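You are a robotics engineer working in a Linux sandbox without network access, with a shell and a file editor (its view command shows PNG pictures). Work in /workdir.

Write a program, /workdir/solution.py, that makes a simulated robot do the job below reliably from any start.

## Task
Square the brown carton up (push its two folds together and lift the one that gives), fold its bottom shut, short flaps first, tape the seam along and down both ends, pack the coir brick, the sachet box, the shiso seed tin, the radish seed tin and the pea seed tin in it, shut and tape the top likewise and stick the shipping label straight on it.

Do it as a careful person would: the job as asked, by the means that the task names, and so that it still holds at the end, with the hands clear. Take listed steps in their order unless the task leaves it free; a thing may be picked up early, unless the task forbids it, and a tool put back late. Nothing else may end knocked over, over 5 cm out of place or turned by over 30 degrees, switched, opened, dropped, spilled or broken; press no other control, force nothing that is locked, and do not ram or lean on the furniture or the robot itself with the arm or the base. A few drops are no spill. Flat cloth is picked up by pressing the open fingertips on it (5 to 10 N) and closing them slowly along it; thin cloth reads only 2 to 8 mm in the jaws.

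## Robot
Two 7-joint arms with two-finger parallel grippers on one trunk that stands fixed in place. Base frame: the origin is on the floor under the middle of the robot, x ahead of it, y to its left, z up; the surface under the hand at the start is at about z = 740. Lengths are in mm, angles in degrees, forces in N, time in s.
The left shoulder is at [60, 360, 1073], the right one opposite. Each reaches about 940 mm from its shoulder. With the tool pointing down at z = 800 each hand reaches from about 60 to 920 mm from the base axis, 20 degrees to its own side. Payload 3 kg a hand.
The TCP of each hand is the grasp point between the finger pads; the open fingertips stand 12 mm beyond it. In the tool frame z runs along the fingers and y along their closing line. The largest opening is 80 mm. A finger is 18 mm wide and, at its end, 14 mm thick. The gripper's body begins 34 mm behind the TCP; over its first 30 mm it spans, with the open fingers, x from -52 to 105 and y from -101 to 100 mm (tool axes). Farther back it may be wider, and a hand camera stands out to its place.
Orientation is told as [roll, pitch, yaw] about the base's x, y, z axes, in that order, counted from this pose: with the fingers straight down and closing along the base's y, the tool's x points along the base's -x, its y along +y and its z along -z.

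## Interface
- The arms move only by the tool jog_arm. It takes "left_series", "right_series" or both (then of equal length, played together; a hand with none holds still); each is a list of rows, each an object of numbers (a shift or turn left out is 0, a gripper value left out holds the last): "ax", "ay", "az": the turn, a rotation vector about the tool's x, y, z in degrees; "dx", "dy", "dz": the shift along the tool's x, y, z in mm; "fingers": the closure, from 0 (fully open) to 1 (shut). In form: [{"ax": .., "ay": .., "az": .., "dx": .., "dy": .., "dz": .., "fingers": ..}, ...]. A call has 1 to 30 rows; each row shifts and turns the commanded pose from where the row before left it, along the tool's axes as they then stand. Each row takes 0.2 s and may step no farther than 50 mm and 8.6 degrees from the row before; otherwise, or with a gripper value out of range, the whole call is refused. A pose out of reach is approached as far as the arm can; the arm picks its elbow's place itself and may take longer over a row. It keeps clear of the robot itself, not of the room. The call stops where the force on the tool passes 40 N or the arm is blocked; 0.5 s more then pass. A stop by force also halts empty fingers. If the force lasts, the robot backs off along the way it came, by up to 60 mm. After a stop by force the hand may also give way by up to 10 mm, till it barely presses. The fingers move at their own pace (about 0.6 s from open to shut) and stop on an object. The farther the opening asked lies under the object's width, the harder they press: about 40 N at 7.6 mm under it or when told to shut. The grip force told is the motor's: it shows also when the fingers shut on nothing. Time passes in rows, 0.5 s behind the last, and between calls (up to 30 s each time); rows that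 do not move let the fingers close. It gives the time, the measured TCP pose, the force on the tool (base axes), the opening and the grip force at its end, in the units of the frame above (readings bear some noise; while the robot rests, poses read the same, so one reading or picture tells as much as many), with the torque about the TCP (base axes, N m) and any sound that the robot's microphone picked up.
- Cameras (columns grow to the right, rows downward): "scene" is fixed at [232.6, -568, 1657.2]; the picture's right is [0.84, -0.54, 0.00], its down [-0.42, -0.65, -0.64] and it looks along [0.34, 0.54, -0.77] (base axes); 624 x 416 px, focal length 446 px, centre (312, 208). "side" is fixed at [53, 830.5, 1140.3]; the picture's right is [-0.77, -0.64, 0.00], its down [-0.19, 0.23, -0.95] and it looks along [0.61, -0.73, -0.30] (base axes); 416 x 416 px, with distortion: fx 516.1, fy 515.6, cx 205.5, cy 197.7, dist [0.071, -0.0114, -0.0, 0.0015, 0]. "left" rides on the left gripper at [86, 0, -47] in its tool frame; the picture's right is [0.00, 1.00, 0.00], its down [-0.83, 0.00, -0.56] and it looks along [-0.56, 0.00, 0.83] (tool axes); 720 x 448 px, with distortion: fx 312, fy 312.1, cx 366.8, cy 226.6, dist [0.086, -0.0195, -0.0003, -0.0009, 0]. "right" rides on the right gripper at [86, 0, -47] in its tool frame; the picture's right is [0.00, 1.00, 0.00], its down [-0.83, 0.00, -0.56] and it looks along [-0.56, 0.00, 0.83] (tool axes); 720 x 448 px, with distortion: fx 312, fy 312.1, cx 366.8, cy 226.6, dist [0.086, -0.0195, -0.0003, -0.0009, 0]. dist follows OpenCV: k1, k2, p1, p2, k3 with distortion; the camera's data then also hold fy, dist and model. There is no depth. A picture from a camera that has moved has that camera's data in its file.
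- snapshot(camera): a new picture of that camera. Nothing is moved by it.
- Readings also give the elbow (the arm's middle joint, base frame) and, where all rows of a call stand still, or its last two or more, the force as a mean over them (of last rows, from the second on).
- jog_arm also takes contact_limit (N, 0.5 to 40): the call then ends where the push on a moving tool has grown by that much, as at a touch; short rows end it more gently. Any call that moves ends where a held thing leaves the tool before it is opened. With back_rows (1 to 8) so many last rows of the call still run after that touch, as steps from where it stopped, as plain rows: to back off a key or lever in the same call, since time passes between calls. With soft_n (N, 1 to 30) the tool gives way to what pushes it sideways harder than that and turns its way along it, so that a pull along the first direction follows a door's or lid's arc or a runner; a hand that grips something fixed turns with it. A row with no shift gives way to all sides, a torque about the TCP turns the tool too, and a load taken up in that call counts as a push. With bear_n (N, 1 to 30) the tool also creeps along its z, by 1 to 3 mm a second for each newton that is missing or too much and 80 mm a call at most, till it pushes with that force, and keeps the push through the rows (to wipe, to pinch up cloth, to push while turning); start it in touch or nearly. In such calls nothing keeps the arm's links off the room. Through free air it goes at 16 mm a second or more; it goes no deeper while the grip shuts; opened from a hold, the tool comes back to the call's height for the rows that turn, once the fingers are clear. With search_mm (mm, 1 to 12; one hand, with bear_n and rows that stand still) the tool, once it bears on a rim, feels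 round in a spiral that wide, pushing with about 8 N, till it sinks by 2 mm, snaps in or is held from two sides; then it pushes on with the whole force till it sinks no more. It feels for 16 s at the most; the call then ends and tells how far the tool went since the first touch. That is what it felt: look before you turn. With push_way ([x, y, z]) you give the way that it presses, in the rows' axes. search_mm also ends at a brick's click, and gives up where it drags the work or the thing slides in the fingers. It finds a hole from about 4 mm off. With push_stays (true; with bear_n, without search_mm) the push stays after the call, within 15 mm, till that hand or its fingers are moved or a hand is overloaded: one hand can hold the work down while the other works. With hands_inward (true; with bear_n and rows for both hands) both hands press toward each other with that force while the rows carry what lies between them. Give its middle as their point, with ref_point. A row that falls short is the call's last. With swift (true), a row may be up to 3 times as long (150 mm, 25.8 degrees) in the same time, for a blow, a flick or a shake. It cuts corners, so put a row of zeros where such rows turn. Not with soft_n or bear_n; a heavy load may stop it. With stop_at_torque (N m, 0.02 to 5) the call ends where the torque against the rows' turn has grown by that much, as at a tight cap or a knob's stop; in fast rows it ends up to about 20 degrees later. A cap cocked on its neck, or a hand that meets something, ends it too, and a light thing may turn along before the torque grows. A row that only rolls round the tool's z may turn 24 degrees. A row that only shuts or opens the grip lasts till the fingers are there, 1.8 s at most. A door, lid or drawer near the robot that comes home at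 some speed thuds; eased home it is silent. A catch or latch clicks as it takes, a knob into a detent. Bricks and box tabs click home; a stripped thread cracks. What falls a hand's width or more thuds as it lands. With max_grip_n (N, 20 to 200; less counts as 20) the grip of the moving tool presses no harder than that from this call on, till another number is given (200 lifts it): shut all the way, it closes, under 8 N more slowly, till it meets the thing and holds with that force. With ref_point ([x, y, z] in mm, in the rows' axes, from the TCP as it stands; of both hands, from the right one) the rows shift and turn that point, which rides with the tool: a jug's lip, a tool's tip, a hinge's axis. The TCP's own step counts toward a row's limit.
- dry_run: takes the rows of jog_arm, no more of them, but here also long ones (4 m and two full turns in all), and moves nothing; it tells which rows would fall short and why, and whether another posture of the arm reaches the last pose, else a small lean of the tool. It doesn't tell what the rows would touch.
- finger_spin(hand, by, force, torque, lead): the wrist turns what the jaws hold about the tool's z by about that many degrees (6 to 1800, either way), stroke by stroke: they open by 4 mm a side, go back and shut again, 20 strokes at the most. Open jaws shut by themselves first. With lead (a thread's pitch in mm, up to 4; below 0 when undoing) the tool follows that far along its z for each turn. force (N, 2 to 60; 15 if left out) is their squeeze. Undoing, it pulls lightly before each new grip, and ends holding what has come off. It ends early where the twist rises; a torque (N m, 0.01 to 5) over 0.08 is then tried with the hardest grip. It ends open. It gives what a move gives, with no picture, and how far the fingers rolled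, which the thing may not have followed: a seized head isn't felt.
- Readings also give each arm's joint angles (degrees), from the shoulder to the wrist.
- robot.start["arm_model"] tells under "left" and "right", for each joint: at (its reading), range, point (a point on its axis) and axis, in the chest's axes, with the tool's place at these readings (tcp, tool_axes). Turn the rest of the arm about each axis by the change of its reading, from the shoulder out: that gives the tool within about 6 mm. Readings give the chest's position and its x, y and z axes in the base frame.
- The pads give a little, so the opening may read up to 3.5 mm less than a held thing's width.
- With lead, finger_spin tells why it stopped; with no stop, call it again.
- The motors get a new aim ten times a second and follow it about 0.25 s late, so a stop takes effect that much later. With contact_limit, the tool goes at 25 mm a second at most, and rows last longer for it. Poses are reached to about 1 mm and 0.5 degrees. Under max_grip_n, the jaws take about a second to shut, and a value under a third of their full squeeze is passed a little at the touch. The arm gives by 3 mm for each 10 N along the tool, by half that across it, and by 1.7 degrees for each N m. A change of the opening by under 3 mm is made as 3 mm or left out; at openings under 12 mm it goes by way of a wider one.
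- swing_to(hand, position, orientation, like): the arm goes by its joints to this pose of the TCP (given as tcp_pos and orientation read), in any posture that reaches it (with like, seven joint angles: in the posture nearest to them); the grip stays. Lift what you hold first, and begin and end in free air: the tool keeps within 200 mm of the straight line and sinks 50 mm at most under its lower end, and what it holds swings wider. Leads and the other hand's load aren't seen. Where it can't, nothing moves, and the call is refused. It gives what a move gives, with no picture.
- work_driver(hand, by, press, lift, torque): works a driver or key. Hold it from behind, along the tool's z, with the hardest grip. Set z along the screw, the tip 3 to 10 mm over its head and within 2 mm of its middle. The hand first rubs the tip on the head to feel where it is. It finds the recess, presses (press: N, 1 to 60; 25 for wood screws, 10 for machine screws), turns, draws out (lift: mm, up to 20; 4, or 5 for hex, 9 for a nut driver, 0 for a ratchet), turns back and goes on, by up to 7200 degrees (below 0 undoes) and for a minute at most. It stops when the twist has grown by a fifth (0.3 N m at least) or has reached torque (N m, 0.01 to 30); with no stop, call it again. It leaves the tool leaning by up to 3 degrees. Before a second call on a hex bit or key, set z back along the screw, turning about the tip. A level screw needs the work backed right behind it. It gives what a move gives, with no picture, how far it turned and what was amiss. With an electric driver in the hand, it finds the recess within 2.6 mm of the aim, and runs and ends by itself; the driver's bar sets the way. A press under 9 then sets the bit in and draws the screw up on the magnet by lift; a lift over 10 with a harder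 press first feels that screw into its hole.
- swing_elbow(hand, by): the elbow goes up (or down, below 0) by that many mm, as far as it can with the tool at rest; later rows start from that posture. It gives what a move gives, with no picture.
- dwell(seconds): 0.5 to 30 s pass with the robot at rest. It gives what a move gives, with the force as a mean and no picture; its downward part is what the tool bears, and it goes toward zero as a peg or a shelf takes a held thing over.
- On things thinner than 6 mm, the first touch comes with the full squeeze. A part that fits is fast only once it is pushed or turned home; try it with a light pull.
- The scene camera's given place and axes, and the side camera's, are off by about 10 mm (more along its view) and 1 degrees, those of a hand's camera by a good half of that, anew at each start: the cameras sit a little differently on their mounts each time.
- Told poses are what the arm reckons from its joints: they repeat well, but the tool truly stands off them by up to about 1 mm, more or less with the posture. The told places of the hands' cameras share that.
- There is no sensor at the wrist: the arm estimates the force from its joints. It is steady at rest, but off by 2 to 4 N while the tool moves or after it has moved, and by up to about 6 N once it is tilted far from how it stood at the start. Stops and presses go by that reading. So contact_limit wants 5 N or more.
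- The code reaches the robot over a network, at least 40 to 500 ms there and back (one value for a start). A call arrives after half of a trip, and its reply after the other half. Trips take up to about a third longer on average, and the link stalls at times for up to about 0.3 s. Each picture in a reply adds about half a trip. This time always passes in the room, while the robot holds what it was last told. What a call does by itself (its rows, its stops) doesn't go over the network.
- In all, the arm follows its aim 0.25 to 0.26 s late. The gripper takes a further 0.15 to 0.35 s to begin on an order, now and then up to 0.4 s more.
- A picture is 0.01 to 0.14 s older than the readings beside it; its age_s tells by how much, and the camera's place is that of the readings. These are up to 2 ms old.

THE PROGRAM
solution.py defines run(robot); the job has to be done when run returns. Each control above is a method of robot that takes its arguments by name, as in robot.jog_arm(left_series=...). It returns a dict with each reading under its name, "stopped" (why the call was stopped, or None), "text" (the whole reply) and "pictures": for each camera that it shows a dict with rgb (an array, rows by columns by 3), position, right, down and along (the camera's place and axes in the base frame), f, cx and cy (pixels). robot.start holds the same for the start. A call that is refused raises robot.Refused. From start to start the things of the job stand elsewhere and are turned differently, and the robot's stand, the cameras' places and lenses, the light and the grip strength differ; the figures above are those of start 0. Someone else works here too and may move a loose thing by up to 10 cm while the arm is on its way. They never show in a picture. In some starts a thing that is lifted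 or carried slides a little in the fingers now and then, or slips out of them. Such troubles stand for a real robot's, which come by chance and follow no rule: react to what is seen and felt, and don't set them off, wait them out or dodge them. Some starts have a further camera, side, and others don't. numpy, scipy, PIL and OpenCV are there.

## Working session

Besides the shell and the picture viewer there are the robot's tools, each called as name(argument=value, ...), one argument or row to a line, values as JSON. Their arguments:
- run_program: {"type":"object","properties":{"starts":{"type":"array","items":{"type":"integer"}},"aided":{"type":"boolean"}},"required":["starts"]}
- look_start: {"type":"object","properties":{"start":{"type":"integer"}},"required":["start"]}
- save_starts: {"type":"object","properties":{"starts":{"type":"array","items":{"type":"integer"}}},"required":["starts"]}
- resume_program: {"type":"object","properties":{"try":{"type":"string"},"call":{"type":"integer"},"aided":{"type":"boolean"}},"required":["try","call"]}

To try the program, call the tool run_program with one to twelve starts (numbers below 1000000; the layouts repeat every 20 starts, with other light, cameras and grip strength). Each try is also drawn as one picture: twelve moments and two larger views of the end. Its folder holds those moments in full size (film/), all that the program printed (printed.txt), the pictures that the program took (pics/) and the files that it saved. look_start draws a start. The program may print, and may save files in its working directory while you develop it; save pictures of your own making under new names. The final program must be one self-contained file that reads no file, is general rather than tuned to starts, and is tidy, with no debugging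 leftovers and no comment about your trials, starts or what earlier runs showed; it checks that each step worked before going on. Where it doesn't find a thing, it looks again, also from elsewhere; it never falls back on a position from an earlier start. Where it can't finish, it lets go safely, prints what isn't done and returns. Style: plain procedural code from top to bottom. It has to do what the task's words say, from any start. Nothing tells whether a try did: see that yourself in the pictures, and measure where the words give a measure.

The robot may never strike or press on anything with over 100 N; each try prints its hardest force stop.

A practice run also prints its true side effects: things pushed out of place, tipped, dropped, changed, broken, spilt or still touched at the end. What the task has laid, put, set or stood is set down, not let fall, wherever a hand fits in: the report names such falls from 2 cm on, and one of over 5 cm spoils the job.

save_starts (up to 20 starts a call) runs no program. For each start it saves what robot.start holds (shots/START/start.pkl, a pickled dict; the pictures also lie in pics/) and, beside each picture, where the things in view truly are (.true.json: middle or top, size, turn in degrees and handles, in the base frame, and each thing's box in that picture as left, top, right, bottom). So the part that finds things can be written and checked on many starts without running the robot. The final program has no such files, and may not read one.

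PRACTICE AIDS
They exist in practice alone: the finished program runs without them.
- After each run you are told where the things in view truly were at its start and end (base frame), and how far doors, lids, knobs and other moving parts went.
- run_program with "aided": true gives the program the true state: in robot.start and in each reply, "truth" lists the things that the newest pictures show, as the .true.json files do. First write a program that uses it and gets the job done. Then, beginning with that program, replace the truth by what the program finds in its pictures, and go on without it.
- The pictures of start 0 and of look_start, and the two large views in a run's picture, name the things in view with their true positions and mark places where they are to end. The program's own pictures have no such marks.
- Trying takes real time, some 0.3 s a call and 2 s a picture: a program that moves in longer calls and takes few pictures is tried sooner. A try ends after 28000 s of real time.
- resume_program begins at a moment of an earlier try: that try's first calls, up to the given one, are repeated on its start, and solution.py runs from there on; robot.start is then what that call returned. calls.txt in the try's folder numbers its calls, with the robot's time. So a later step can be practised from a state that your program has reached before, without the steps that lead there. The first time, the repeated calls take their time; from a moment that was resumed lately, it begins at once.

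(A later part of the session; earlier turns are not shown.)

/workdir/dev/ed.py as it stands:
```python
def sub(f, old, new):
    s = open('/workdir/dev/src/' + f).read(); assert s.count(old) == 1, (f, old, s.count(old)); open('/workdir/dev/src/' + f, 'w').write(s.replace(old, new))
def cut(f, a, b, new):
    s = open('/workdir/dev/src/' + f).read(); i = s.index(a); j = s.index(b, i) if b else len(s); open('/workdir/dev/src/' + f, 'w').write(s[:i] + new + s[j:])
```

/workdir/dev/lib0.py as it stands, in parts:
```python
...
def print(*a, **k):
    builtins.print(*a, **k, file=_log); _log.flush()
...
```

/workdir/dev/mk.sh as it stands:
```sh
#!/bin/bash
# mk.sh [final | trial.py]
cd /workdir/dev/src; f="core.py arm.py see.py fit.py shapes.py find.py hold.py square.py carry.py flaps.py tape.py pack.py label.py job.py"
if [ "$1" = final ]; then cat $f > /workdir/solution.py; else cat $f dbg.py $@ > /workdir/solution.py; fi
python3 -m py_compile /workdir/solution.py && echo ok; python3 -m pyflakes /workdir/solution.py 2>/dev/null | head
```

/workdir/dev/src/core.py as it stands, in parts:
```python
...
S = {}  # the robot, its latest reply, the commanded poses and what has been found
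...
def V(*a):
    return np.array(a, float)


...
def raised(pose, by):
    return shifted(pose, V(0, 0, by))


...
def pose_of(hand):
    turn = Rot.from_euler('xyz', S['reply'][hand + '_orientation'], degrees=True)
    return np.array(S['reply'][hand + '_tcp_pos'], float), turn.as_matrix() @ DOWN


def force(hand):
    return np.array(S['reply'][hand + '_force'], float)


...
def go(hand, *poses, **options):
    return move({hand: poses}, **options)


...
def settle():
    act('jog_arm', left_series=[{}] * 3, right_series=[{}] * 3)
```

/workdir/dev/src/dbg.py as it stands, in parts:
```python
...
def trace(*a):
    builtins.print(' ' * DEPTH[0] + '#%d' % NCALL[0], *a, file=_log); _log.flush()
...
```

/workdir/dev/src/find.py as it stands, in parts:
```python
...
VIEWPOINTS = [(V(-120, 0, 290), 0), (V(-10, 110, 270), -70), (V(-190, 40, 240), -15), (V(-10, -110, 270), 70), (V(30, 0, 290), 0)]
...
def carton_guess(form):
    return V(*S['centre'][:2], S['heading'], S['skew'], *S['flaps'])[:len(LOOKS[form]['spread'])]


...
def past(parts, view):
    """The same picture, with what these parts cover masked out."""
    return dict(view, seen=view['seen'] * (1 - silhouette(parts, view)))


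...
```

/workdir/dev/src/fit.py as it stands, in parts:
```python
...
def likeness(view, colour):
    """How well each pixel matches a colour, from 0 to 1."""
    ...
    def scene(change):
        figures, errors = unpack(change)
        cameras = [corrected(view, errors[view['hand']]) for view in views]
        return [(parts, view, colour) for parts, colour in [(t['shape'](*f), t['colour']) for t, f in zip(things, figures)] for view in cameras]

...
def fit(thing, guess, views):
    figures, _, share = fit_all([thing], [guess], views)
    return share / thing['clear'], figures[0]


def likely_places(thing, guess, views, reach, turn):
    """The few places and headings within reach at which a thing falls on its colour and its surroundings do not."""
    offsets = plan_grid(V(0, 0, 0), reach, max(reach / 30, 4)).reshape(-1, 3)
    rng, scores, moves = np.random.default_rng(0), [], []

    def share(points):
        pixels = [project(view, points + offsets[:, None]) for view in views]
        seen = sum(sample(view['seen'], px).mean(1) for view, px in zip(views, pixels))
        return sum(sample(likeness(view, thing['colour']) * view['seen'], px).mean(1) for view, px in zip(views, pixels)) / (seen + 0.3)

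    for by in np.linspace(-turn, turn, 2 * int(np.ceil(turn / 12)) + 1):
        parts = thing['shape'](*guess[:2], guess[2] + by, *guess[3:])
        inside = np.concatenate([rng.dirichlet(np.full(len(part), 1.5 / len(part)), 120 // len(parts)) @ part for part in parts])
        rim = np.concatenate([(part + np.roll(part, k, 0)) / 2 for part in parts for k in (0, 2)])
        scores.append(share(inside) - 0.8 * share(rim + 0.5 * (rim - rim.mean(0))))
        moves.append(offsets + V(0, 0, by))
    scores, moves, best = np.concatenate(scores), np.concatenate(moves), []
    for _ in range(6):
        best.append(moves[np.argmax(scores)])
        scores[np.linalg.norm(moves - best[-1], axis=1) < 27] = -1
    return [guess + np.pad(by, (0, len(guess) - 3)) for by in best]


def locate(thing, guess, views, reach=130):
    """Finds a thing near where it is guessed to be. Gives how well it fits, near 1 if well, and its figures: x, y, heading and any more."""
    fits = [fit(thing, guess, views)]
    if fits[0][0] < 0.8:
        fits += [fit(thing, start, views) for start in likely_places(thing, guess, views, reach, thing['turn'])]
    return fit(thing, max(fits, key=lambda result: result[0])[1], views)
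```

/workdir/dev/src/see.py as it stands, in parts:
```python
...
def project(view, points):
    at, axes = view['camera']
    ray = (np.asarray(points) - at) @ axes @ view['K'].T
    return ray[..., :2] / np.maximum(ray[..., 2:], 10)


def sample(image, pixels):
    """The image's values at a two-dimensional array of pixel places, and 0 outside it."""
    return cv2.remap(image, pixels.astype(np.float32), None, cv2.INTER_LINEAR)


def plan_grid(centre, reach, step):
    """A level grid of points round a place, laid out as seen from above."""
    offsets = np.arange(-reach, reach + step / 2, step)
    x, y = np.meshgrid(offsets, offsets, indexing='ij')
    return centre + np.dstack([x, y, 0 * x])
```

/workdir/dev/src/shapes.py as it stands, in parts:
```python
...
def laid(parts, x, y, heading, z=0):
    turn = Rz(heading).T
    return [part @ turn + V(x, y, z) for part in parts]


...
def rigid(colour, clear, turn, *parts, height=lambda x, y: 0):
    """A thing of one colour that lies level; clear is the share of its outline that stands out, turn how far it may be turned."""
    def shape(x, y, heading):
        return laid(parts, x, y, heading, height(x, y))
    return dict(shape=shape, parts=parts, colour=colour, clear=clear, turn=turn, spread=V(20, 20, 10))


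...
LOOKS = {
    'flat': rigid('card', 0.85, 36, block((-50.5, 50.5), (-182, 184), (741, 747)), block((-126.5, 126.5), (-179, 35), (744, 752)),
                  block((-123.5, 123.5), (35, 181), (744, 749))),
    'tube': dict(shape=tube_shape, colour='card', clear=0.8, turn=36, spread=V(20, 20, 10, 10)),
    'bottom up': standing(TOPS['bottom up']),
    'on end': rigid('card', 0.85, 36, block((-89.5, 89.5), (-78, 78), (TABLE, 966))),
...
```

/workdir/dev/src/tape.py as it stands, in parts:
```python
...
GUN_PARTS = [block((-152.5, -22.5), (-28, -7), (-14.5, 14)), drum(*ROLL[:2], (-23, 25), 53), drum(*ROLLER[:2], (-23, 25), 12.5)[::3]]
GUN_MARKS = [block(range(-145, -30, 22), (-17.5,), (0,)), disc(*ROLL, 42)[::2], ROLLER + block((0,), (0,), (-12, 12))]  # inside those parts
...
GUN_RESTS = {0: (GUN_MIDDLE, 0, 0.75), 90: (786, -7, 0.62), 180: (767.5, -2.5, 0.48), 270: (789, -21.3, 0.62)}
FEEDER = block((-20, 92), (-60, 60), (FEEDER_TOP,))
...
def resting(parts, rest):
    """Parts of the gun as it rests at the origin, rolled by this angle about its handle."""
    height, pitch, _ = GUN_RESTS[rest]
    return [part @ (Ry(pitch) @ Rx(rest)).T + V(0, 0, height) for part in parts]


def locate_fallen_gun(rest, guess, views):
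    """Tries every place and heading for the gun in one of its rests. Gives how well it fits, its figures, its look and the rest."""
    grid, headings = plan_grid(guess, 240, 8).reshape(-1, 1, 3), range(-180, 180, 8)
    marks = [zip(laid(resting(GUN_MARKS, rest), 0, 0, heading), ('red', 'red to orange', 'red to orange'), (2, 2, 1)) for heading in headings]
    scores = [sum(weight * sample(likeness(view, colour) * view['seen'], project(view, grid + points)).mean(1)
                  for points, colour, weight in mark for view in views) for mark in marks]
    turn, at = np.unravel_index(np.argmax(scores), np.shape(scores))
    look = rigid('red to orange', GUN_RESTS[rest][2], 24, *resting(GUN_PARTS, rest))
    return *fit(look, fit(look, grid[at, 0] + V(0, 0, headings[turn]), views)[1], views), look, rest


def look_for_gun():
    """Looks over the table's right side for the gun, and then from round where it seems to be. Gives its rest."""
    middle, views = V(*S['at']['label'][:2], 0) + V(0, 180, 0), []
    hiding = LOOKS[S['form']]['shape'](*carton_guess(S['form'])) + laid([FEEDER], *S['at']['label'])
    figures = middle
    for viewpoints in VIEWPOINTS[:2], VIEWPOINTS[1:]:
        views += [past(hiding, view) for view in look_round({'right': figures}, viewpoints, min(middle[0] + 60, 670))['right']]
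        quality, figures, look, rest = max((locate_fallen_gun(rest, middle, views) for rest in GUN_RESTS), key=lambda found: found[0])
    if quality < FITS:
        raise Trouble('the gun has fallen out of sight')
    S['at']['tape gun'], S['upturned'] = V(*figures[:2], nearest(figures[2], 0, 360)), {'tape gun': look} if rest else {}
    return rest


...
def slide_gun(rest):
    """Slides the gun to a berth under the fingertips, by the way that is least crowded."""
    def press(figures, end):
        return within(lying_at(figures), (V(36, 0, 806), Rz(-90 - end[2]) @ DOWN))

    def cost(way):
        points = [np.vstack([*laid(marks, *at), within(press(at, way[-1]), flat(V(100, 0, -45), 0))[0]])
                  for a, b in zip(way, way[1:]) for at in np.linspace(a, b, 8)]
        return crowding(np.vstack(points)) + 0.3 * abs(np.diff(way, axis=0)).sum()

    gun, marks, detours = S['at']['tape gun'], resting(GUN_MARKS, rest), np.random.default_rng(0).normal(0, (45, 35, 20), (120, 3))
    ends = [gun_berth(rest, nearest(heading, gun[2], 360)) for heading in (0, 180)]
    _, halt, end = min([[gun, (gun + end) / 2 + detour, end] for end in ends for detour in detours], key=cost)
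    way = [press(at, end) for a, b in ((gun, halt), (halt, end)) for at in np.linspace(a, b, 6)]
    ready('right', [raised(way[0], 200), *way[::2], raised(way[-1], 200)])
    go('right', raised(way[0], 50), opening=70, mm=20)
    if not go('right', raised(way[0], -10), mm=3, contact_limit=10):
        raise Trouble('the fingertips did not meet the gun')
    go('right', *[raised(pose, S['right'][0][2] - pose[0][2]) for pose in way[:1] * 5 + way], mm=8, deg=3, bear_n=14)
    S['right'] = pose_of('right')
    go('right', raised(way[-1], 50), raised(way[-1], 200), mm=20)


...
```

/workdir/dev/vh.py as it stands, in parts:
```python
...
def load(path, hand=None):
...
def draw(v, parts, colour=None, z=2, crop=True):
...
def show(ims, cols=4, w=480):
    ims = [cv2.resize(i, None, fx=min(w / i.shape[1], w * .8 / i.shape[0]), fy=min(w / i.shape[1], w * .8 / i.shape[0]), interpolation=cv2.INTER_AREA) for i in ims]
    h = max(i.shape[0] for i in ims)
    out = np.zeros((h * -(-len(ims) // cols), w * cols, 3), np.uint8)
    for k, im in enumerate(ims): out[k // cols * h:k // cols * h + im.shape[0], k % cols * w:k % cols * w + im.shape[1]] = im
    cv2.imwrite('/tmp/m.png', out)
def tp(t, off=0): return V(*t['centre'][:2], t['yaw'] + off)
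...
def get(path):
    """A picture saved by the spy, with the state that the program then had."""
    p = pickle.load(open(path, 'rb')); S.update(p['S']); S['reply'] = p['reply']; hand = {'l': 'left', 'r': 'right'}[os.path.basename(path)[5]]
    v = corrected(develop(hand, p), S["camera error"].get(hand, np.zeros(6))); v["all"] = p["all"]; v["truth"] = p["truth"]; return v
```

```bash
cd /workdir; grep -v "close look red q\|found tape gun q 1\|look_for_gun t\|changed by as much" runs/129_start411/log.txt | cut -c1-260 | head -90
```

```text
#278 DROP 3.0
#284 carton bottom up [553.7 -54.6 -50.3   0.9  89.9  90.   87.9  87.1] true [493.0, -103.0, 866.0] -51.0/90 baB=90 frB=90 leB=90 riB=90
#305 MOVED brown carton [493.0, -103.0, 866.0] -51.0 -> [481.0, -88.0, 866.0] -50.0 90
#308 let_go t=535
#318 carton bottom up [537.6 -33.9 -49.2   0.9  89.3  90.   88.1  87.1] true [478.0, -83.0, 866.0] -50.0/90 baB=90 frB=90 leB=90 riB=90
 #325 tight right -99/13
 #334 ['right hand out of reach, approached as far as the arm can: row 9 (row 9: the arm is stretched; short by 7.0 mm and 7.0 degrees)']
#335 gun 270 [ 728.9 -283.3  127.7] [0.41, 0.43, 0.54, 1.05, 0.23, 0.32, 0.25, 1.05] true {'centre': [730.0, -285.0, 789.0], 'yaw': 128.0, 'tilt': 90} rel [ 68.5 222.1 127.7]
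#335 lay_gun_over 270 t=570
#368 gun 0 [ 611.9 -358.9   -6. ] [0.87, 0.28, 0.48, 0.33, 0.87, 0.23, 0.55, 0.25] true {'centre': [613.0, -359.0, 769.0], 'yaw': -6.0, 'tilt': 0} rel [-48.5 146.5  -6. ]
#368 slide_gun 0 t=632
#397 gun 0 [ 607.8 -324.6   12.2] [0.91, 0.35, 0.55, 0.29, 0.91, 0.27, 0.54, 0.31] true {'centre': [609.0, -325.0, 769.0], 'yaw': 12.0, 'tilt': 0} rel [-52.6 180.8  12.2]
#397 DROP 4.5
#404 carton bottom up [538.  -34.3 -49.2   0.8  89.   90.   88.1  81.9] true [478.0, -83.0, 866.0] -50.0/90 baB=90 frB=90 leB=90 riB=90
#426 MOVED brown carton [478.0, -83.0, 866.0] -50.0 -> [436.0, -34.0, 866.0] -49.0 90
#429 let_go t=742
#439 carton bottom up [494.5  16.1 -48.6   0.8  90.   90.   88.   84.5] true [436.0, -34.0, 866.0] -49.0/90 baB=90 frB=90 leB=90 riB=90
 #446 tight right -99/13
 #455 ['right hand out of reach, approached as far as the arm can: row 8 (row 8: the arm is stretched; short by 3.0 mm and 3.0 degrees)']
#456 gun 270 [ 725.1 -246.1  136.5] [0.42, 0.54, 0.44, 1.01, 0.27, 0.4, 0.3, 1.03] true {'centre': [726.0, -247.0, 789.0], 'yaw': 136.0, 'tilt': 90} rel [ 64.7 259.2 136.5]
#456 lay_gun_over 270 t=776
#490 gun 0 [ 621.5 -348.4   -1.4] [0.9, 0.32, 0.56, 0.31, 0.92, 0.26, 0.56, 0.27] true {'centre': [623.0, -349.0, 769.0], 'yaw': -2.0, 'tilt': 0} rel [-38.9 156.9  -1.4]
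#490 slide_gun 0 t=840
#518 gun 0 [ 609.5 -323.5   10.8] [0.9, 0.33, 0.53, 0.32, 0.91, 0.29, 0.55, 0.31] true {'centre': [611.0, -324.0, 769.0], 'yaw': 11.0, 'tilt': 0} rel [-50.9 181.9  10.8]
#518 DROP 2.0
#525 carton bottom up [495.1  15.9 -48.7   0.7  88.8  90.   88.   84.7] true [436.0, -34.0, 866.0] -49.0/90 baB=90 frB=90 leB=90 riB=90
#547 let_go t=938
#556 carton bottom up [495.   15.8 -48.8   0.9  89.3  90.   87.8  84.7] true [436.0, -34.0, 866.0] -49.0/90 baB=90 frB=90 leB=90 riB=90
#573 gun 0 [ 540.9 -419.8  -88.6] [0.94, 0.22, 0.59, 0.24, 0.93, 0.28, 0.62, 0.26] true {'centre': [541.0, -421.0, 769.0], 'yaw': -89.0, 'tilt': 0} rel [-119.6   85.6  -88.6]
#573 slide_gun 0 t=971
 #579 ['stopped in row 21 (right hand): the force on the tool passed its limit at 40 N (the readings are from after the stop); the commanded pose is now the measured on']
 #579 TROUBLE stopped in row 21 (right hand): the force on the tool passed its limit at 40 N (the readings are from after the stop); the commanded pose is now the measured one [('slide_gun', 1329), ('go', 189), ('move', 182)] L [ 475.1  245.9 1075. ] [ 0.8 -1.
#580 let_go t=993
#599 gun 0 [ 564.4 -395.2 -101.5] [0.91, 0.28, 0.6, 0.3, 0.91, 0.2, 0.55, 0.25] true {'centre': [565.0, -396.0, 769.0], 'yaw': -102.0, 'tilt': 0} rel [ -96.   110.2 -101.5]
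#599 slide_gun 0 t=1019
 #605 ['stopped in row 11 (right hand): the force on the tool passed its limit at 40 N (the readings are from after the stop); the commanded pose is now the measured on']
 #605 TROUBLE stopped in row 11 (right hand): the force on the tool passed its limit at 40 N (the readings are from after the stop); the commanded pose is now the measured one [('slide_gun', 1329), ('go', 189), ('move', 182)] L [ 475.5  246.4 1075.3] [-0.9 -1.
#606 let_go t=1037
#625 gun 0 [ 572.  -388.8 -109.2] [0.89, 0.31, 0.64, 0.34, 0.86, 0.22, 0.54, 0.22] true {'centre': [573.0, -389.0, 769.0], 'yaw': -109.0, 'tilt': 0} rel [ -88.4  116.6 -109.2]
#625 slide_gun 0 t=1062
#650 gun 0 [ 615.  -337.8 -179. ] [0.94, 0.29, 0.65, 0.32, 0.92, 0.23, 0.57, 0.25] true {'centre': [617.0, -338.0, 769.0], 'yaw': -179.0, 'tilt': 0} rel [ -45.4  167.5 -179. ]
#650 turn_gun 0 t=1112
 #650 tight right -0/6
 #657 tight right -0/6
 #660 tight right -0/1
#702 gun 0 [ 608.9 -323.5   12.9] [0.92, 0.31, 0.55, 0.31, 0.94, 0.29, 0.56, 0.32] true {'centre': [610.0, -324.0, 769.0], 'yaw': 13.0, 'tilt': 0} rel [-51.5 181.8  12.9]
#702 DROP 2.5
#709 carton bottom up [495.   16.1 -48.8   0.8  89.3  90.   87.8  84.7] true [436.0, -34.0, 866.0] -49.0/90 baB=90 frB=90 leB=90 riB=90
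#728 ['heard: thud']
#731 let_go t=1254
#740 carton bottom up [494.9  16.  -48.7   1.   89.4  90.   87.5  84.8] true [436.0, -34.0, 866.0] -49.0/90 baB=90 frB=90 leB=90 riB=90
 #747 tight right -99/13
 #756 ['right hand out of reach, approached as far as the arm can: row 9 (row 9: joint 1 at its end (1 is at the shoulder); short by 7.0 mm and 6.0 degrees)']
#757 gun 180 [ 684.9 -321.6 -155.6] [0.21, 0.27, 0.39, 0.11, 0.2, 0.16, 0.8, 0.13] true {'centre': [687.0, -323.0, 767.0], 'yaw': -156.0, 'tilt': 176} rel [  24.5  183.8 -155.6]
#757 slide_gun 180 t=1286
 #774 tight right -99/13
 #783 ['right hand out of reach, approached as far as the arm can: row 9 (row 9: the arm is stretched; short by 8.0 mm and 7.0 degrees)']
 #784 TROUBLE the gun has fallen out of sight [('look_for_gun', 1275)] L [ 475.   246.1 1075. ] [-0.2 -1.  -0.9] R [ 722.1 -332.9  962.8] [ 1.2 -0.8 -1.4]
#785 let_go t=1339
 #786 ['right hand out of reach, approached as far as the arm can: row 1 (row 1: the arm is stretched; short by 11.0 mm and 0.0 degrees)']
 #787 ['right hand out of reach, approached as far as the arm can: row 2 (row 2: the arm is stretched; short by 13.0 mm and 0.0 degrees)']
 #795 tight right -99/13
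 #804 ['right hand out of reach, approached as far as the arm can: row 9 (row 9: the arm is stretched; short by 7.0 mm and 7.0 degrees)']
 #805 TROUBLE the gun has fallen out of sight [('look_for_gun', 1275)] L [ 475.   246.2 1074.7] [ 0.7 -1.3  0.2] R [ 723.5 -332.7  969.3] [ 0.5 -1.6 -1.7]
#806 let_go t=1368
 #807 ['right hand out of reach, approached as far as the arm can: row 1 (row 1: the arm is stretched; short by 11.0 mm and 0.0 degrees)']
 #808 ['right hand out of reach, approached as far as the arm can: row 2 (row 2: the arm is stretched; short by 16.0 mm and 0.0 degrees)']
 #816 tight right -99/13
 #825 ['right hand out of reach, approached as far as the arm can: row 9 (row 9: the arm is stretched; short by 8.0 mm and 7.0 degrees)']
 #826 TROUBLE the gun has fallen out of sight [('look_for_gun', 1275)] L [ 475.2  246.1 1074.7] [ 0.2 -1.6  0.5] R [ 722.4 -333.6  969.6] [ 0.5 -1.1 -1.4]
#827 let_go t=1398
 #828 ['right hand out of reach, approached as far as the arm can: row 1 (row 1: the arm is stretched; short by 11.0 mm and 0.0 degrees)']
 #829 ['right hand out of reach, approached as far as the arm can: row 2 (row 2: the arm is stretched; short by 15.0 mm and 0.0 degrees)']
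 #837 tight right -99/13
 #846 ['right hand out of reach, approached as far as the arm can: row 9 (row 9: the arm is stretched; short by 8.0 mm and 7.0 degrees)']
 #847 TROUBLE the gun has fallen out of sight [('look_for_gun', 1275)] L [ 475.2  246.5 1074.9] [-0.7 -2.7  1. ] R [ 723.1 -332.4  970.6] [ 1.2 -1.6 -1.5]
#848 let_go t=1430
 #849 ['right hand out of reach, approached as far as the arm can: row 1 (row 1: the arm is stretched; short by 11.0 mm and 0.0 degrees)']
 #850 ['right hand out of reach, approached as far as the arm can: row 2 (row 2: the arm is stretched; short by 15.0 mm and 0.0 degrees)']
 #858 tight right -99/13
 #867 ['right hand out of reach, approached as far as the arm can: row 9 (row 9: the arm is stretched; short by 8.0 mm and 7.0 degrees)']
 #868 TROUBLE the gun has fallen out of sight [('look_for_gun', 1275)] L [ 475.1  246.4 1075. ] [ 0.5 -2.2  0.2] R [ 722.9 -333.8  970.7] [ 0.6 -0.5 -2.6]
#869 let_go t=1461
 #870 ['right hand out of reach, approached as far as the arm can: row 1 (row 1: the arm is stretched; short by 11.0 mm and 0.0 degrees)']
 #871 ['right hand out of reach, approached as far as the arm can: row 2 (row 2: the arm is stretched; short by 14.0 mm and 0.0 degrees)']
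 #879 tight right -99/13
 #888 ['right hand out of reach, approached as far as the arm can: row 9 (row 9: the arm is stretched; short by 8.0 mm and 7.0 degrees)']
 #889 TROUBLE the gun has fallen out of sight [('look_for_gun', 1275)] L [ 475.7  246.3 1074.6] [ 0.7 -1.4 -0.6] R [ 722.6 -333.3  969.1] [ 1.8 -0.6 -2.2]
#890 let_go t=1491
 #891 ['right hand out of reach, approached as far as the arm can: row 1 (row 1: the arm is stretched; short by 11.0 mm and 0.0 degrees)']
```

```bash
cd /workdir; grep "TROUBLE stopped" runs/129_start411/log.txt | cut -c240-; grep -n "^ *#78[34]\|#579\|#605" runs/129_start411/log.txt | cut -c1-100; ls runs/129_start411/pics/*scene.png | head -4; cat > /tmp/g3.py <<'E'
exec(open('/workdir/dev/vh.py').read())
fs=sorted(glob.glob('/workdir/runs/129_start411/p07[678]?r_look_round*'))
print(fs)
views=[get(f) for f in fs]; t=views[-1]['all']['red tape gun']; print(t)
middle=V(*S['at']['label'][:2],0)+V(0,180,0)
hiding = LOOKS[S['form']]['shape'](*carton_guess(S['form'])) + laid([FEEDER], *S['at']['label'])
views=[past(hiding,v) for v in views]
for rest in GUN_RESTS:
    q,f,look,_=locate_fallen_gun(rest,middle,views); print(rest,q,f)
    if rest==180: L=look
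q,f=fit(L,tp(t),views); print(q,f)
ims=[draw(v,L['shape'](*f),'red to orange',crop=False) for v in views]
for f in sorted(glob.glob('/workdir/runs/129_start411/pics/*scene.png'))[:2]: ims.append(cv2.imread(f))
show(ims,3,660)
E
python3 /tmp/g3.py
```

```text
5.9 1075. ] [ 0.8 -1.3  0.6] R [ 563.1 -420.6  806.2] [-0.4 -1.2 -0.2]
6.4 1075.3] [-0.9 -1.5  0.1] R [ 563.  -422.3  806.1] [ 0.2 -1.2  0.3]
47: #579 ['stopped in row 21 (right hand): the force on the tool passed its limit at 40 N (the readi
48: #579 TROUBLE stopped in row 21 (right hand): the force on the tool passed its limit at 40 N (the
54: #605 ['stopped in row 11 (right hand): the force on the tool passed its limit at 40 N (the readi
55: #605 TROUBLE stopped in row 11 (right hand): the force on the tool passed its limit at 40 N (the
85: #783 ['right hand out of reach, approached as far as the arm can: row 9 (row 9: the arm is stret
86: #784 TROUBLE the gun has fallen out of sight [('look_for_gun', 1275)] L [ 475.   246.1 1075. ] [
runs/129_start411/pics/637_scene.png
runs/129_start411/pics/663_scene.png
runs/129_start411/pics/846_scene.png
runs/129_start411/pics/867_scene.png
['/workdir/runs/129_start411/p0771r_look_round.pkl', '/workdir/runs/129_start411/p0773r_look_round.pkl', '/workdir/runs/129_start411/p0778r_look_round.pkl', '/workdir/runs/129_start411/p0780r_look_round.pkl', '/workdir/runs/129_start411/p0782r_look_round.pkl', '/workdir/runs/129_start411/p0784r_look_round.pkl']
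{'name': 'red tape gun', 'centre': [622.0, -303.0, 767.0], 'size': [307.0, 125.0, 58.0], 'yaw': -178.0, 'tilt': 176, 'foot_top_z': [727.0, 808.0], 'handles': [[715.0, -318.0, 761.0]]}
0 0.24061149883682287 [ 793.6 -296.2    2.4]
90 0.2337300666379339 [ 782.2 -324.    -3.8]
180 0.5072274468826193 [ 819.1 -339.8   -2.2]
270 0.15962155181170462 [ 813.7 -331.    -6.6]
0.904648705758056 [ 620.  -302.2 -178.3]
```

View /tmp/m.png

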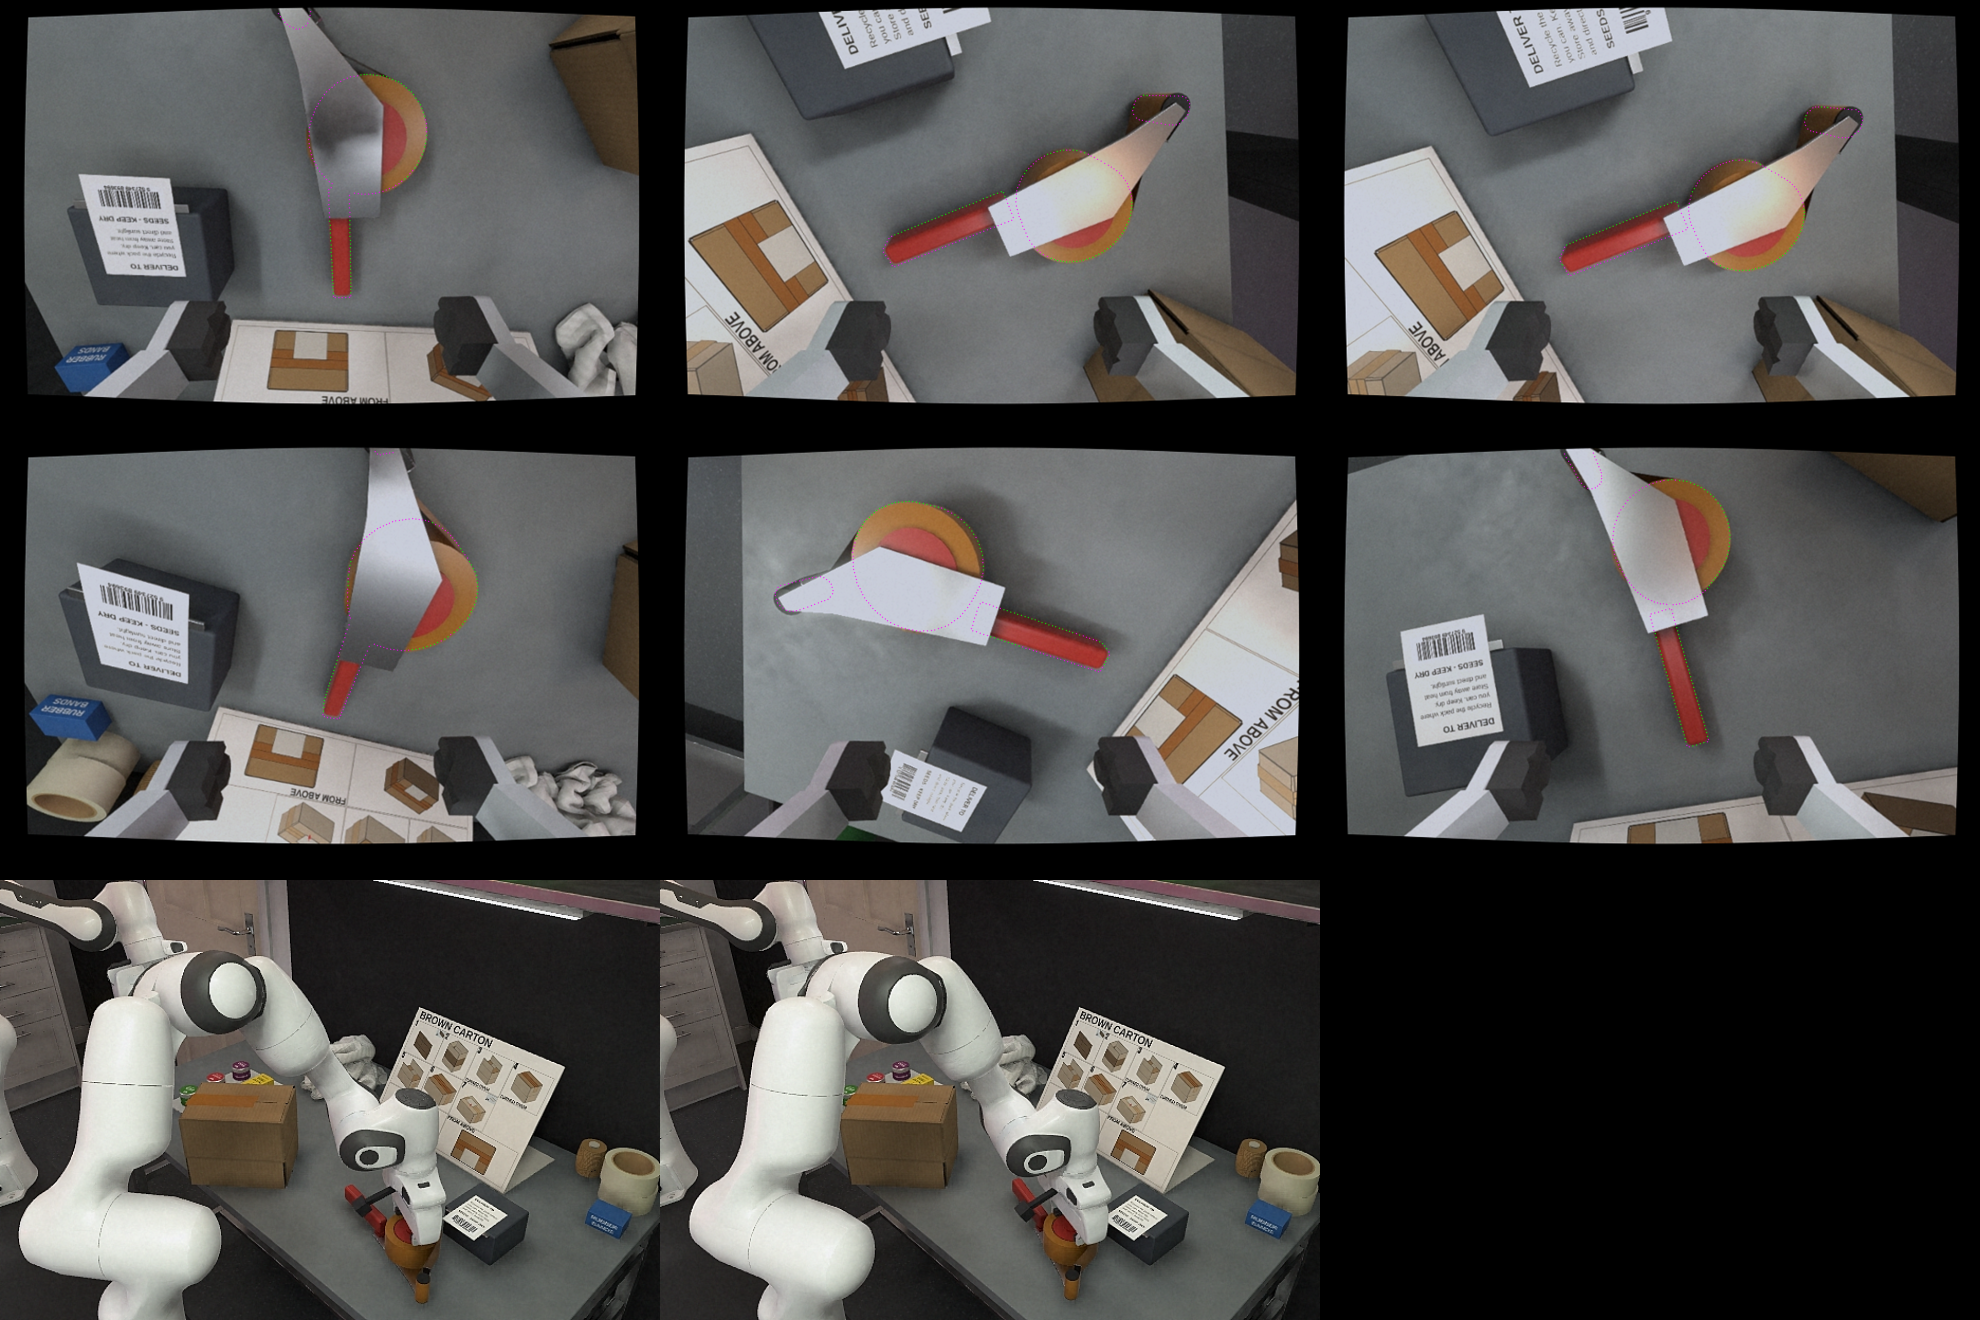

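```bash
cd /workdir; python3 - <<'E'
import pickle,glob,numpy as np
np.set_printoptions(precision=1,suppress=True,linewidth=200)
for f in sorted(glob.glob('runs/129_start411/p0[56]??s*')):
    p=pickle.load(open(f,'rb')); r=p['reply']; print(f,{k:r[k] for k in r if k.startswith('right')})
print(pickle.load(open('shots/0/start.pkl','rb'))['arm_model']['right']['range'])
E
sed -n '630,640p;660,664p' runs/129_start411/calls.txt | cut -c1-700
```

```text
runs/129_start411/p0580s_recover_gun.pkl {'right_tcp_pos': [563.1, -420.6, 806.2], 'right_orientation': [0.0, 0.0, -27.4], 'right_force': [-0.4, -1.2, -0.2], 'right_torque': [0.04, 0.02, -0.02], 'right_gripper_width': 69.9, 'right_grasp_force': 0.0, 'right_joint angles': [37.6, 29.9, -40.2, 132.9, 40.5, 29.7, -7.8], 'right_elbow': [259.9, -273.1, 1316.2], "right joints allow a turn about the tool's z of": [140.0, -270.0]}
runs/129_start411/p0606s_recover_gun.pkl {'right_tcp_pos': [563.0, -422.3, 806.1], 'right_orientation': [0.0, 0.0, -19.9], 'right_force': [0.2, -1.2, 0.3], 'right_torque': [0.07, 0.16, -0.03], 'right_gripper_width': 69.9, 'right_grasp_force': 0.1, 'right_joint angles': [22.0, 24.8, -25.9, 134.4, 25.6, 25.2, -5.4], 'right_elbow': [259.0, -318.8, 1328.9], "right joints allow a turn about the tool's z of": [150.0, -260.0]}
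[[-164.0, 164.0], [-99.0, 99.0], [-164.0, 164.0], [6.0, 174.0], [-164.0, 164.0], [-33.0, 179.0], [-209.0, 119.0]]
630 1077.9 s jog_arm
631 1082.4 s jog_arm
632 1086.7 s jog_arm
633 1089.6 s jog_arm
634 1092.7 s jog_arm
635 1093.7 s jog_arm
636 1094.6 s jog_arm
637 1094.7 s snapshot
638 1097.3 s jog_arm
639 1097.5 s snapshot
640 1100.2 s jog_arm
660 1132.0 s snapshot
661 1133.8 s jog_arm
662 1136.9 s jog_arm
663 1138.8 s jog_arm
664 1140.1 s jog_arm
```

```bash
cd /workdir/dev; cat > e37.py <<'E'
from ed import *
cut('fit.py', "    scores, moves, best = np.concatenate(scores)", "def locate(", '''    return [guess + np.pad(by, (0, len(guess) - 3)) for by in best_few(np.concatenate(moves), np.concatenate(scores))]


''')
sub('fit.py', "def likely_places(", '''def best_few(places, scores):
    """The six places that score best, none of them near another."""
    best = []
    for _ in range(6):
        best.append(places[np.argmax(scores)])
        scores = np.where(np.linalg.norm(places - best[-1], axis=1) < 27, -1, scores)
    return best


def likely_places(''')
cut('tape.py', "def locate_fallen_gun(", "def look_for_gun(", '''def locate_fallen_gun(rest, guess, views):
    """Tries every place and heading for the gun in one of its rests. Gives how well it fits, its figures, its look and the rest."""
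    def score(heading):
        marks = zip(laid(resting(GUN_MARKS, rest), 0, 0, heading), ('red', 'red to orange', 'red to orange'), (2, 2, 1))
        return sum(weight * sample(likeness(view, colour) * view['seen'], project(view, grid[:, None] + points)).mean(1)
                   for points, colour, weight in marks for view in views)

    grid, headings = plan_grid(guess, 240, 8).reshape(-1, 3), range(-180, 180, 8)
    starts = best_few(np.vstack([grid + V(0, 0, heading) for heading in headings]), np.concatenate([score(heading) for heading in headings]))
    look = rigid('red to orange', GUN_RESTS[rest][2], 24, *resting(GUN_PARTS, rest))
    return *max((fit(look, fit(look, start, views)[1], views) for start in starts), key=lambda found: found[0]), look, rest


''')
sub('tape.py', "for viewpoints in VIEWPOINTS[:2], VIEWPOINTS[1:]:", "for viewpoints in VIEWPOINTS[:3], VIEWPOINTS[:4]:")
sub('tape.py', "min(middle[0] + 60, 670))", "min(middle[0] + 60, 660))")
sub('tape.py', """    go('right', *[raised(pose, S['right'][0][2] - pose[0][2]) for pose in way[:1] * 5 + way], mm=8, deg=3, bear_n=14)
    S['right'] = pose_of('right')
""", """    settle(); trace('touch', S['right'][0], force('right'))
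    z = S['right'][0][2] - 4
    for pose in way:
        go('right', raised(pose, z - pose[0][2]), mm=8, deg=3); trace('  slid', pose[0], force('right'), S['reply']['right_torque'])
""")
E
python3 e37.py; python3 /tmp/g3.py | tail -6; sed -i 's/^FROM, DROPS.*/FROM, DROPS = ("122_start411", 278), [2.0, 2.5, 1.7]/' src/t1.py; ./mk.sh t1.py
```

```text
{'name': 'red tape gun', 'centre': [622.0, -303.0, 767.0], 'size': [307.0, 125.0, 58.0], 'yaw': -178.0, 'tilt': 176, 'foot_top_z': [727.0, 808.0], 'handles': [[715.0, -318.0, 761.0]]}
0 0.25624780007039777 [ 813.2 -294.5    2.9]
90 0.28235476135220855 [ 628.3 -317.4 -177.2]
180 0.9112519809825674 [ 620.  -302.2 -178.3]
270 0.2509930594962678 [ 791.4 -309.8    2.2]
0.904648705758056 [ 620.  -302.2 -178.3]
ok
```

resume_program(
  try="122_start411",
  call=278,
  aided=true,
)

```text
start 411: the program ran to its end; ended at 1269 s after 475 calls; force stops 1, the hardest at 40 N; side effects: none; picture: runs/130_start411/film.png
truly, at the start (base frame, mm): brown carton middle [582.0, 53.0, 742.0], turned -95.0 degrees; coir brick middle [579.0, 254.0, 763.0], turned 98.0 degrees; brown carton inside top [538.0, 56.0, 818.0], turned -95.0 degrees; sachet box middle [719.0, 265.0, 761.0], turned 91.0 degrees; shiso seed tin middle [733.0, 361.0, 766.0], turned 87.0 degrees; radish seed tin middle [642.0, 353.0, 766.0], turned 97.0 degrees; pea seed tin middle [550.0, 346.0, 766.0], turned 107.0 degrees; shipping label middle [660.0, -506.0, 815.0], turned -94.0 degrees; picking board middle [645.0, 305.0, 743.0], turned 95.0 degrees; brown carton back bottom flap middle [481.0, -89.0, 751.0], turned to 0.0 degrees (shut 90.0, open 0.0); brown carton right bottom flap middle [482.0, -125.0, 744.0],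 turned to -0.0 degrees (shut 90.0, open 0.0); brown carton front bottom flap middle [494.0, 60.0, 742.0], turned to 0.0 degrees (shut 90.0, open 0.0); brown carton left wall middle [585.0, 88.0, 748.0], turned to 2.0 degrees (shut 90.0, open 0.0); brown carton left bottom flap middle [501.0, 95.0, 748.0], turned to 0.0 degrees (shut 90.0, open 0.0); brown carton back wall middle [570.0, -97.0, 751.0], turned to 178.0 degrees (shut 90.0, open 0.0); brown carton right wall middle [567.0, -132.0, 744.0], turned to 2.0 degrees (shut 90.0, open 0.0)
truly, at the end (base frame, mm): brown carton middle [493.0, -103.0, 866.0], turned -51.0 degrees; coir brick middle [579.0, 254.0, 763.0], turned 98.0 degrees; brown carton inside top [552.0, -54.0, 911.0], turned -51.0 degrees; sachet box middle [719.0, 265.0, 761.0], turned 91.0 degrees; shiso seed tin middle [733.0, 361.0, 766.0], turned 87.0 degrees; radish seed tin middle [642.0, 353.0, 766.0], turned 97.0 degrees; pea seed tin middle [550.0, 346.0, 766.0], turned 107.0 degrees; shipping label middle [660.0, -506.0, 815.0], turned -94.0 degrees; brown carton right wall middle [625.0, -142.0, 866.0], turned to 88.5 degrees (shut 90.0, open 0.0); red tape gun middle [741.0, -313.0, 785.0], turned -109.0 degrees; brown carton left bottom flap middle [506.0, 1.0, 913.0], turned to 90.0 degrees (shut 90.0, open 0.0); brown carton left wall middle [483.0, 31.0, 866.0], turned to 88.5 degrees (shut 90.0, open 0.0); brown carton front bottom flap middle [523.0, -79.0, 917.0], turned to 90.3 degrees (shut 90.0, open 0.0); brown carton back bottom flap middle [585.0, -32.0, 917.0], turned to 90.2 degrees (shut 90.0, open 0.0); brown carton right top flap middle [624.0, -142.0, 782.0], turned to 0.1 degrees (shut 90.0, open 0.0); brown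 carton back wall middle [614.0, -8.0, 866.0], turned to 91.5 degrees (shut 90.0, open 0.0)
truly, parts that move: brown carton back bottom flap turns from 90 (shut) to 0 (open) degrees: 0 at the start, 0 to 90.2 on the way, 90.2 at the end; brown carton right bottom flap turns from 90 (shut) to 0 (open) degrees: -0 at the start, -0 to 90 on the way, 90 at the end; brown carton front bottom flap turns from 90 (shut) to 0 (open) degrees: 0 at the start, 0 to 90.3 on the way, 90.3 at the end; brown carton left wall turns from 90 (shut) to 0 (open) degrees: 2 at the start, 2 to 88.5 on the way, 88.5 at the end; brown carton left bottom flap turns from 90 (shut) to 0 (open) degrees: 0 at the start, 0 to 90 on the way, 90 at the end; brown carton back wall turns from 90 (shut) to 0 (open) degrees: 178 at the start, 91.5 to 178 on the way, 91.5 at the end; brown carton right wall turns from 90 (shut) to 0 (open) degrees: 2 at the start, 2 to 88.5 on the way, 88.5 at the end; brown carton right top flap turns from 90 (shut) to 0 (open) degrees: 0.1 at the start, 0.1 to 0.1 on the way, 0.1 at the end
```

```bash
cd /workdir; grep -v "close look red q\|found tape gun q 1\|look_for_gun t\|changed by as much" runs/130_start411/log.txt | cut -c1-230 | head -120
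```

```text
#278 DROP 2.0
#284 carton bottom up [553.7 -54.5 -50.3   0.9  89.8  90.   87.9  87.1] true [493.0, -103.0, 866.0] -51.0/90 baB=90 frB=90 leB=90 riB=90
#304 ['heard: thud']
#307 let_go t=530
#316 carton bottom up [553.9 -54.7 -50.3   0.9  89.8  90.   87.9  87.1] true [493.0, -103.0, 866.0] -51.0/90 baB=90 frB=90 leB=90 riB=90
#335 gun 0 [ 521.9 -380.3  -99.5] [0.98, 0.18, 0.7, 0.25, 0.93, 0.24, 0.7, 0.27] true {'centre': [522.0, -381.0, 769.0], 'yaw': -100.0, 'tilt': 0} rel [-138.6  125.   -99.5]
#335 slide_gun 0 t=568
 #341 touch [ 516.4 -417.4  806.3] [ 1.5 -1.5  1. ]
 #342   slid [ 515.9 -415.8  806. ] [ 0.2 -2.5  9.8] [0.17, 0.24, -0.04]
 #343   slid [ 523.  -411.8  806. ] [-2.2 -1.4 13.2] [-0.03, 0.17, -0.05]
 #344   slid [ 530.2 -407.5  806. ] [-2.3 -1.1 12.1] [-0.02, 0.06, -0.06]
 #345   slid [ 537.6 -402.9  806. ] [-1.4 -1.3 11.3] [0.02, 0.04, -0.1]
 #346 ['stopped in row 2 (right hand): the force on the tool passed its limit at 40 N (the readings are from after the stop); the commanded pose is now the measured one']
 #346 TROUBLE stopped in row 2 (right hand): the force on the tool passed its limit at 40 N (the readings are from after the stop); the commanded pose is now the measured one [('slide_gun', 1339), ('go', 189), ('move', 182)] L [ 5
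#347 let_go t=594
#372 gun 0 [ 552.8 -371.7 -116.3] [0.94, 0.28, 0.71, 0.28, 0.88, 0.3, 0.63, 0.26] true {'centre': [554.0, -371.0, 769.0], 'yaw': -116.0, 'tilt': 0} rel [-107.6  133.7 -116.3]
#372 slide_gun 0 t=630
 #378 touch [ 536.7 -404.6  806.2] [ 0.7 -0.5  0.7]
 #379   slid [ 536.9 -403.9  806. ] [-3.9 -0.8 11.7] [-0.05, 0.18, 0.01]
 #380   slid [ 542.2 -400.4  806. ] [-2.   0.4  8.8] [-0.32, 0.21, -0.1]
 #381   slid [ 547.5 -396.7  806. ] [-2.8  1.4 11.2] [-0.34, 0.19, 0.0]
 #382   slid [ 553.  -392.9  806. ] [-0.2 -3.   9.5] [-0.09, 0.22, 0.02]
 #383   slid [ 558.5 -389.   806. ] [-4.1 -0.7 11.5] [-0.06, 0.02, 0.15]
 #384   slid [ 564.2 -384.9  806. ] [-1.3 -1.2  8. ] [-0.17, 0.19, 0.02]
 #385   slid [ 564.2 -384.9  806. ] [-1.  -1.   7.7] [-0.19, 0.22, 0.03]
 #386   slid [ 565.7 -376.4  806. ] [ 1.  -0.9 11.7] [-0.12, 0.23, 0.02]
 #387   slid [ 567.9 -367.4  806. ] [-2.7 -2.9 10.9] [0.15, 0.12, 0.16]
 #388   slid [ 570.9 -357.9  806. ] [-0.5 -2.3  9.7] [0.01, 0.14, 0.31]
 #389   slid [ 574.7 -348.2  806. ] [-0.9 -4.2 10.9] [0.04, 0.3, 0.16]
 #390   slid [ 579.4 -338.4  806. ] [-0.6 -3.5  8.9] [0.12, 0.16, 0.13]
#411 gun 0 [ 603.1 -336.  -165. ] [0.93, 0.25, 0.61, 0.23, 0.91, 0.23, 0.64, 0.23] true {'centre': [605.0, -336.0, 769.0], 'yaw': -165.0, 'tilt': 0} rel [ -57.3  169.3 -165. ]
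#411 slide_gun 0 t=694
 #417 touch [ 569.4 -345.2  806. ] [ 0.1 -1.4 -0.3]
 #418   slid [ 568.3 -345.4  806. ] [ 3.1 -0.6  9.1] [0.14, 0.45, 0.02]
 #419   slid [ 570.4 -345.7  806. ] [-3.3  1.5  8.8] [-0.05, 0.36, 0.04]
 #420   slid [ 572.6 -346.   806. ] [-2.5 -0.1  8.2] [-0.12, 0.31, 0.08]
 #421   slid [ 574.7 -346.4  806. ] [-4.3  1.1  6.8] [-0.13, -0.1, 0.13]
 #422   slid [ 576.8 -346.7  806. ] [-0.7  2.2 10. ] [-0.06, 0.12, 0.07]
 #423   slid [ 578.9 -347.1  806. ] [-0.6  2.2 11.9] [-0.1, 0.52, -0.04]
 #424   slid [ 578.9 -347.1  806. ] [0.6 1.  8.8] [-0.01, 0.3, 0.06]
 #425   slid [ 578.9 -345.3  806. ] [-2.  -2.9 11.2] [0.04, -0.18, 0.12]
 #426   slid [ 578.9 -343.6  806. ] [ 2.8 -3.4  9. ] [-0.09, 0.55, 0.12]
 #427   slid [ 579.  -341.9  806. ] [ 1.3 -3.4  7.9] [0.12, 0.16, 0.03]
 #428   slid [ 579.2 -340.1  806. ] [ 1.8 -4.   9.6] [0.19, 0.48, 0.11]
 #429   slid [ 579.4 -338.4  806. ] [-0.4 -4.1  8.6] [0.05, 0.4, -0.01]
#451 gun 0 [ 609.4 -333.8 -172.9] [0.92, 0.35, 0.65, 0.27, 0.91, 0.31, 0.62, 0.22] true {'centre': [611.0, -334.0, 769.0], 'yaw': -173.0, 'tilt': 0} rel [ -51.   171.6 -172.9]
#451 turn_gun 0 t=755
#507 gun 0 [ 606.6 -322.    12.9] [0.93, 0.35, 0.63, 0.32, 0.95, 0.34, 0.63, 0.32] true {'centre': [608.0, -322.0, 769.0], 'yaw': 13.0, 'tilt': 0} rel [-53.9 183.3  12.9]
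#507 DROP 2.5
#514 carton bottom up [553.9 -54.5 -50.3   0.9  89.6  90.   87.9  87.1] true [493.0, -103.0, 866.0] -51.0/90 baB=90 frB=90 leB=90 riB=90
#533 ['heard: thud']
#536 let_go t=914
#546 carton bottom up [553.8 -54.5 -50.3   0.9  90.   90.   88.2  87.1] true [493.0, -103.0, 866.0] -51.0/90 baB=90 frB=90 leB=90 riB=90
 #566 TROUBLE the gun has fallen out of sight [('look_for_gun', 1282)] L [ 533.9  175.5 1075. ] [-1.3 -1.8 -1.3] R [ 668.8 -274.   975.6] [ 0.4  0.2 -1.6]
#567 let_go t=954
 #589 TROUBLE the gun has fallen out of sight [('look_for_gun', 1282)] L [ 533.9  175.5 1074.3] [-0.3 -1.8 -0.3] R [ 668.8 -273.8  975.6] [-0.2  0.1 -0.2]
#590 let_go t=993
 #612 TROUBLE the gun has fallen out of sight [('look_for_gun', 1282)] L [ 533.8  175.4 1074.4] [-1.  -1.5 -0.3] R [ 668.8 -274.3  975.6] [-0.4 -0.2 -1.3]
#613 let_go t=1030
 #635 TROUBLE the gun has fallen out of sight [('look_for_gun', 1282)] L [ 534.3  175.7 1074.8] [ 0.  -1.6  0.2] R [ 668.8 -273.   975.6] [ 1.  -1.8 -0.9]
#636 let_go t=1068
 #658 TROUBLE the gun has fallen out of sight [('look_for_gun', 1282)] L [ 534.1  175.4 1075. ] [-0.4 -1.8  0. ] R [ 668.8 -283.8  975.6] [ 1.2 -1.5  0.4]
#659 let_go t=1105
 #681 TROUBLE the gun has fallen out of sight [('look_for_gun', 1282)] L [ 533.9  175.3 1074.9] [ 0.4 -1.7  0.1] R [ 668.8 -268.6  975.6] [ 0.1 -1.9 -0.9]
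#682 let_go t=1145
 #704 TROUBLE the gun has fallen out of sight [('look_for_gun', 1282)] L [ 533.9  175.7 1074.9] [ 0.9 -2.4 -0.2] R [ 668.8 -273.7  975.6] [ 0.8 -1.  -0.8]
#705 let_go t=1183
 #727 TROUBLE the gun has fallen out of sight [('look_for_gun', 1282)] L [ 534.1  175.8 1074.8] [-0.8 -1.9 -0.7] R [ 668.8 -284.6  975.6] [ 0.9  0.3 -1.3]
#728 let_go t=1221
 #750 TROUBLE the gun has fallen out of sight [('look_for_gun', 1282)] L [ 533.9  175.7 1074.9] [ 1.1 -0.7 -0.3] R [ 668.8 -267.8  975.6] [ 1.  -2.  -1.2]
#751 let_go t=1258
#753 CRASH   File "solution.py", line 1949, in trial
    return_gun()
    ~~~~~~~~~~^^
  File "solution.py", line 1382, in return_gun
    achieve(lambda: 'tape gun' not in S['astray'], recover_gun, 9)
    ~~~~~~~^^^^^^^^^^^^^^^^^^^^^^^^^^^^^^^^^^^^^^^^^^^^^^^^^^^^^^^
  File "solution.py", line 911, in achieve
    raise Failure(trouble)
<run_path>.Failure: the gun has fallen out of sight

#753 END t=1269 cpu 162
```

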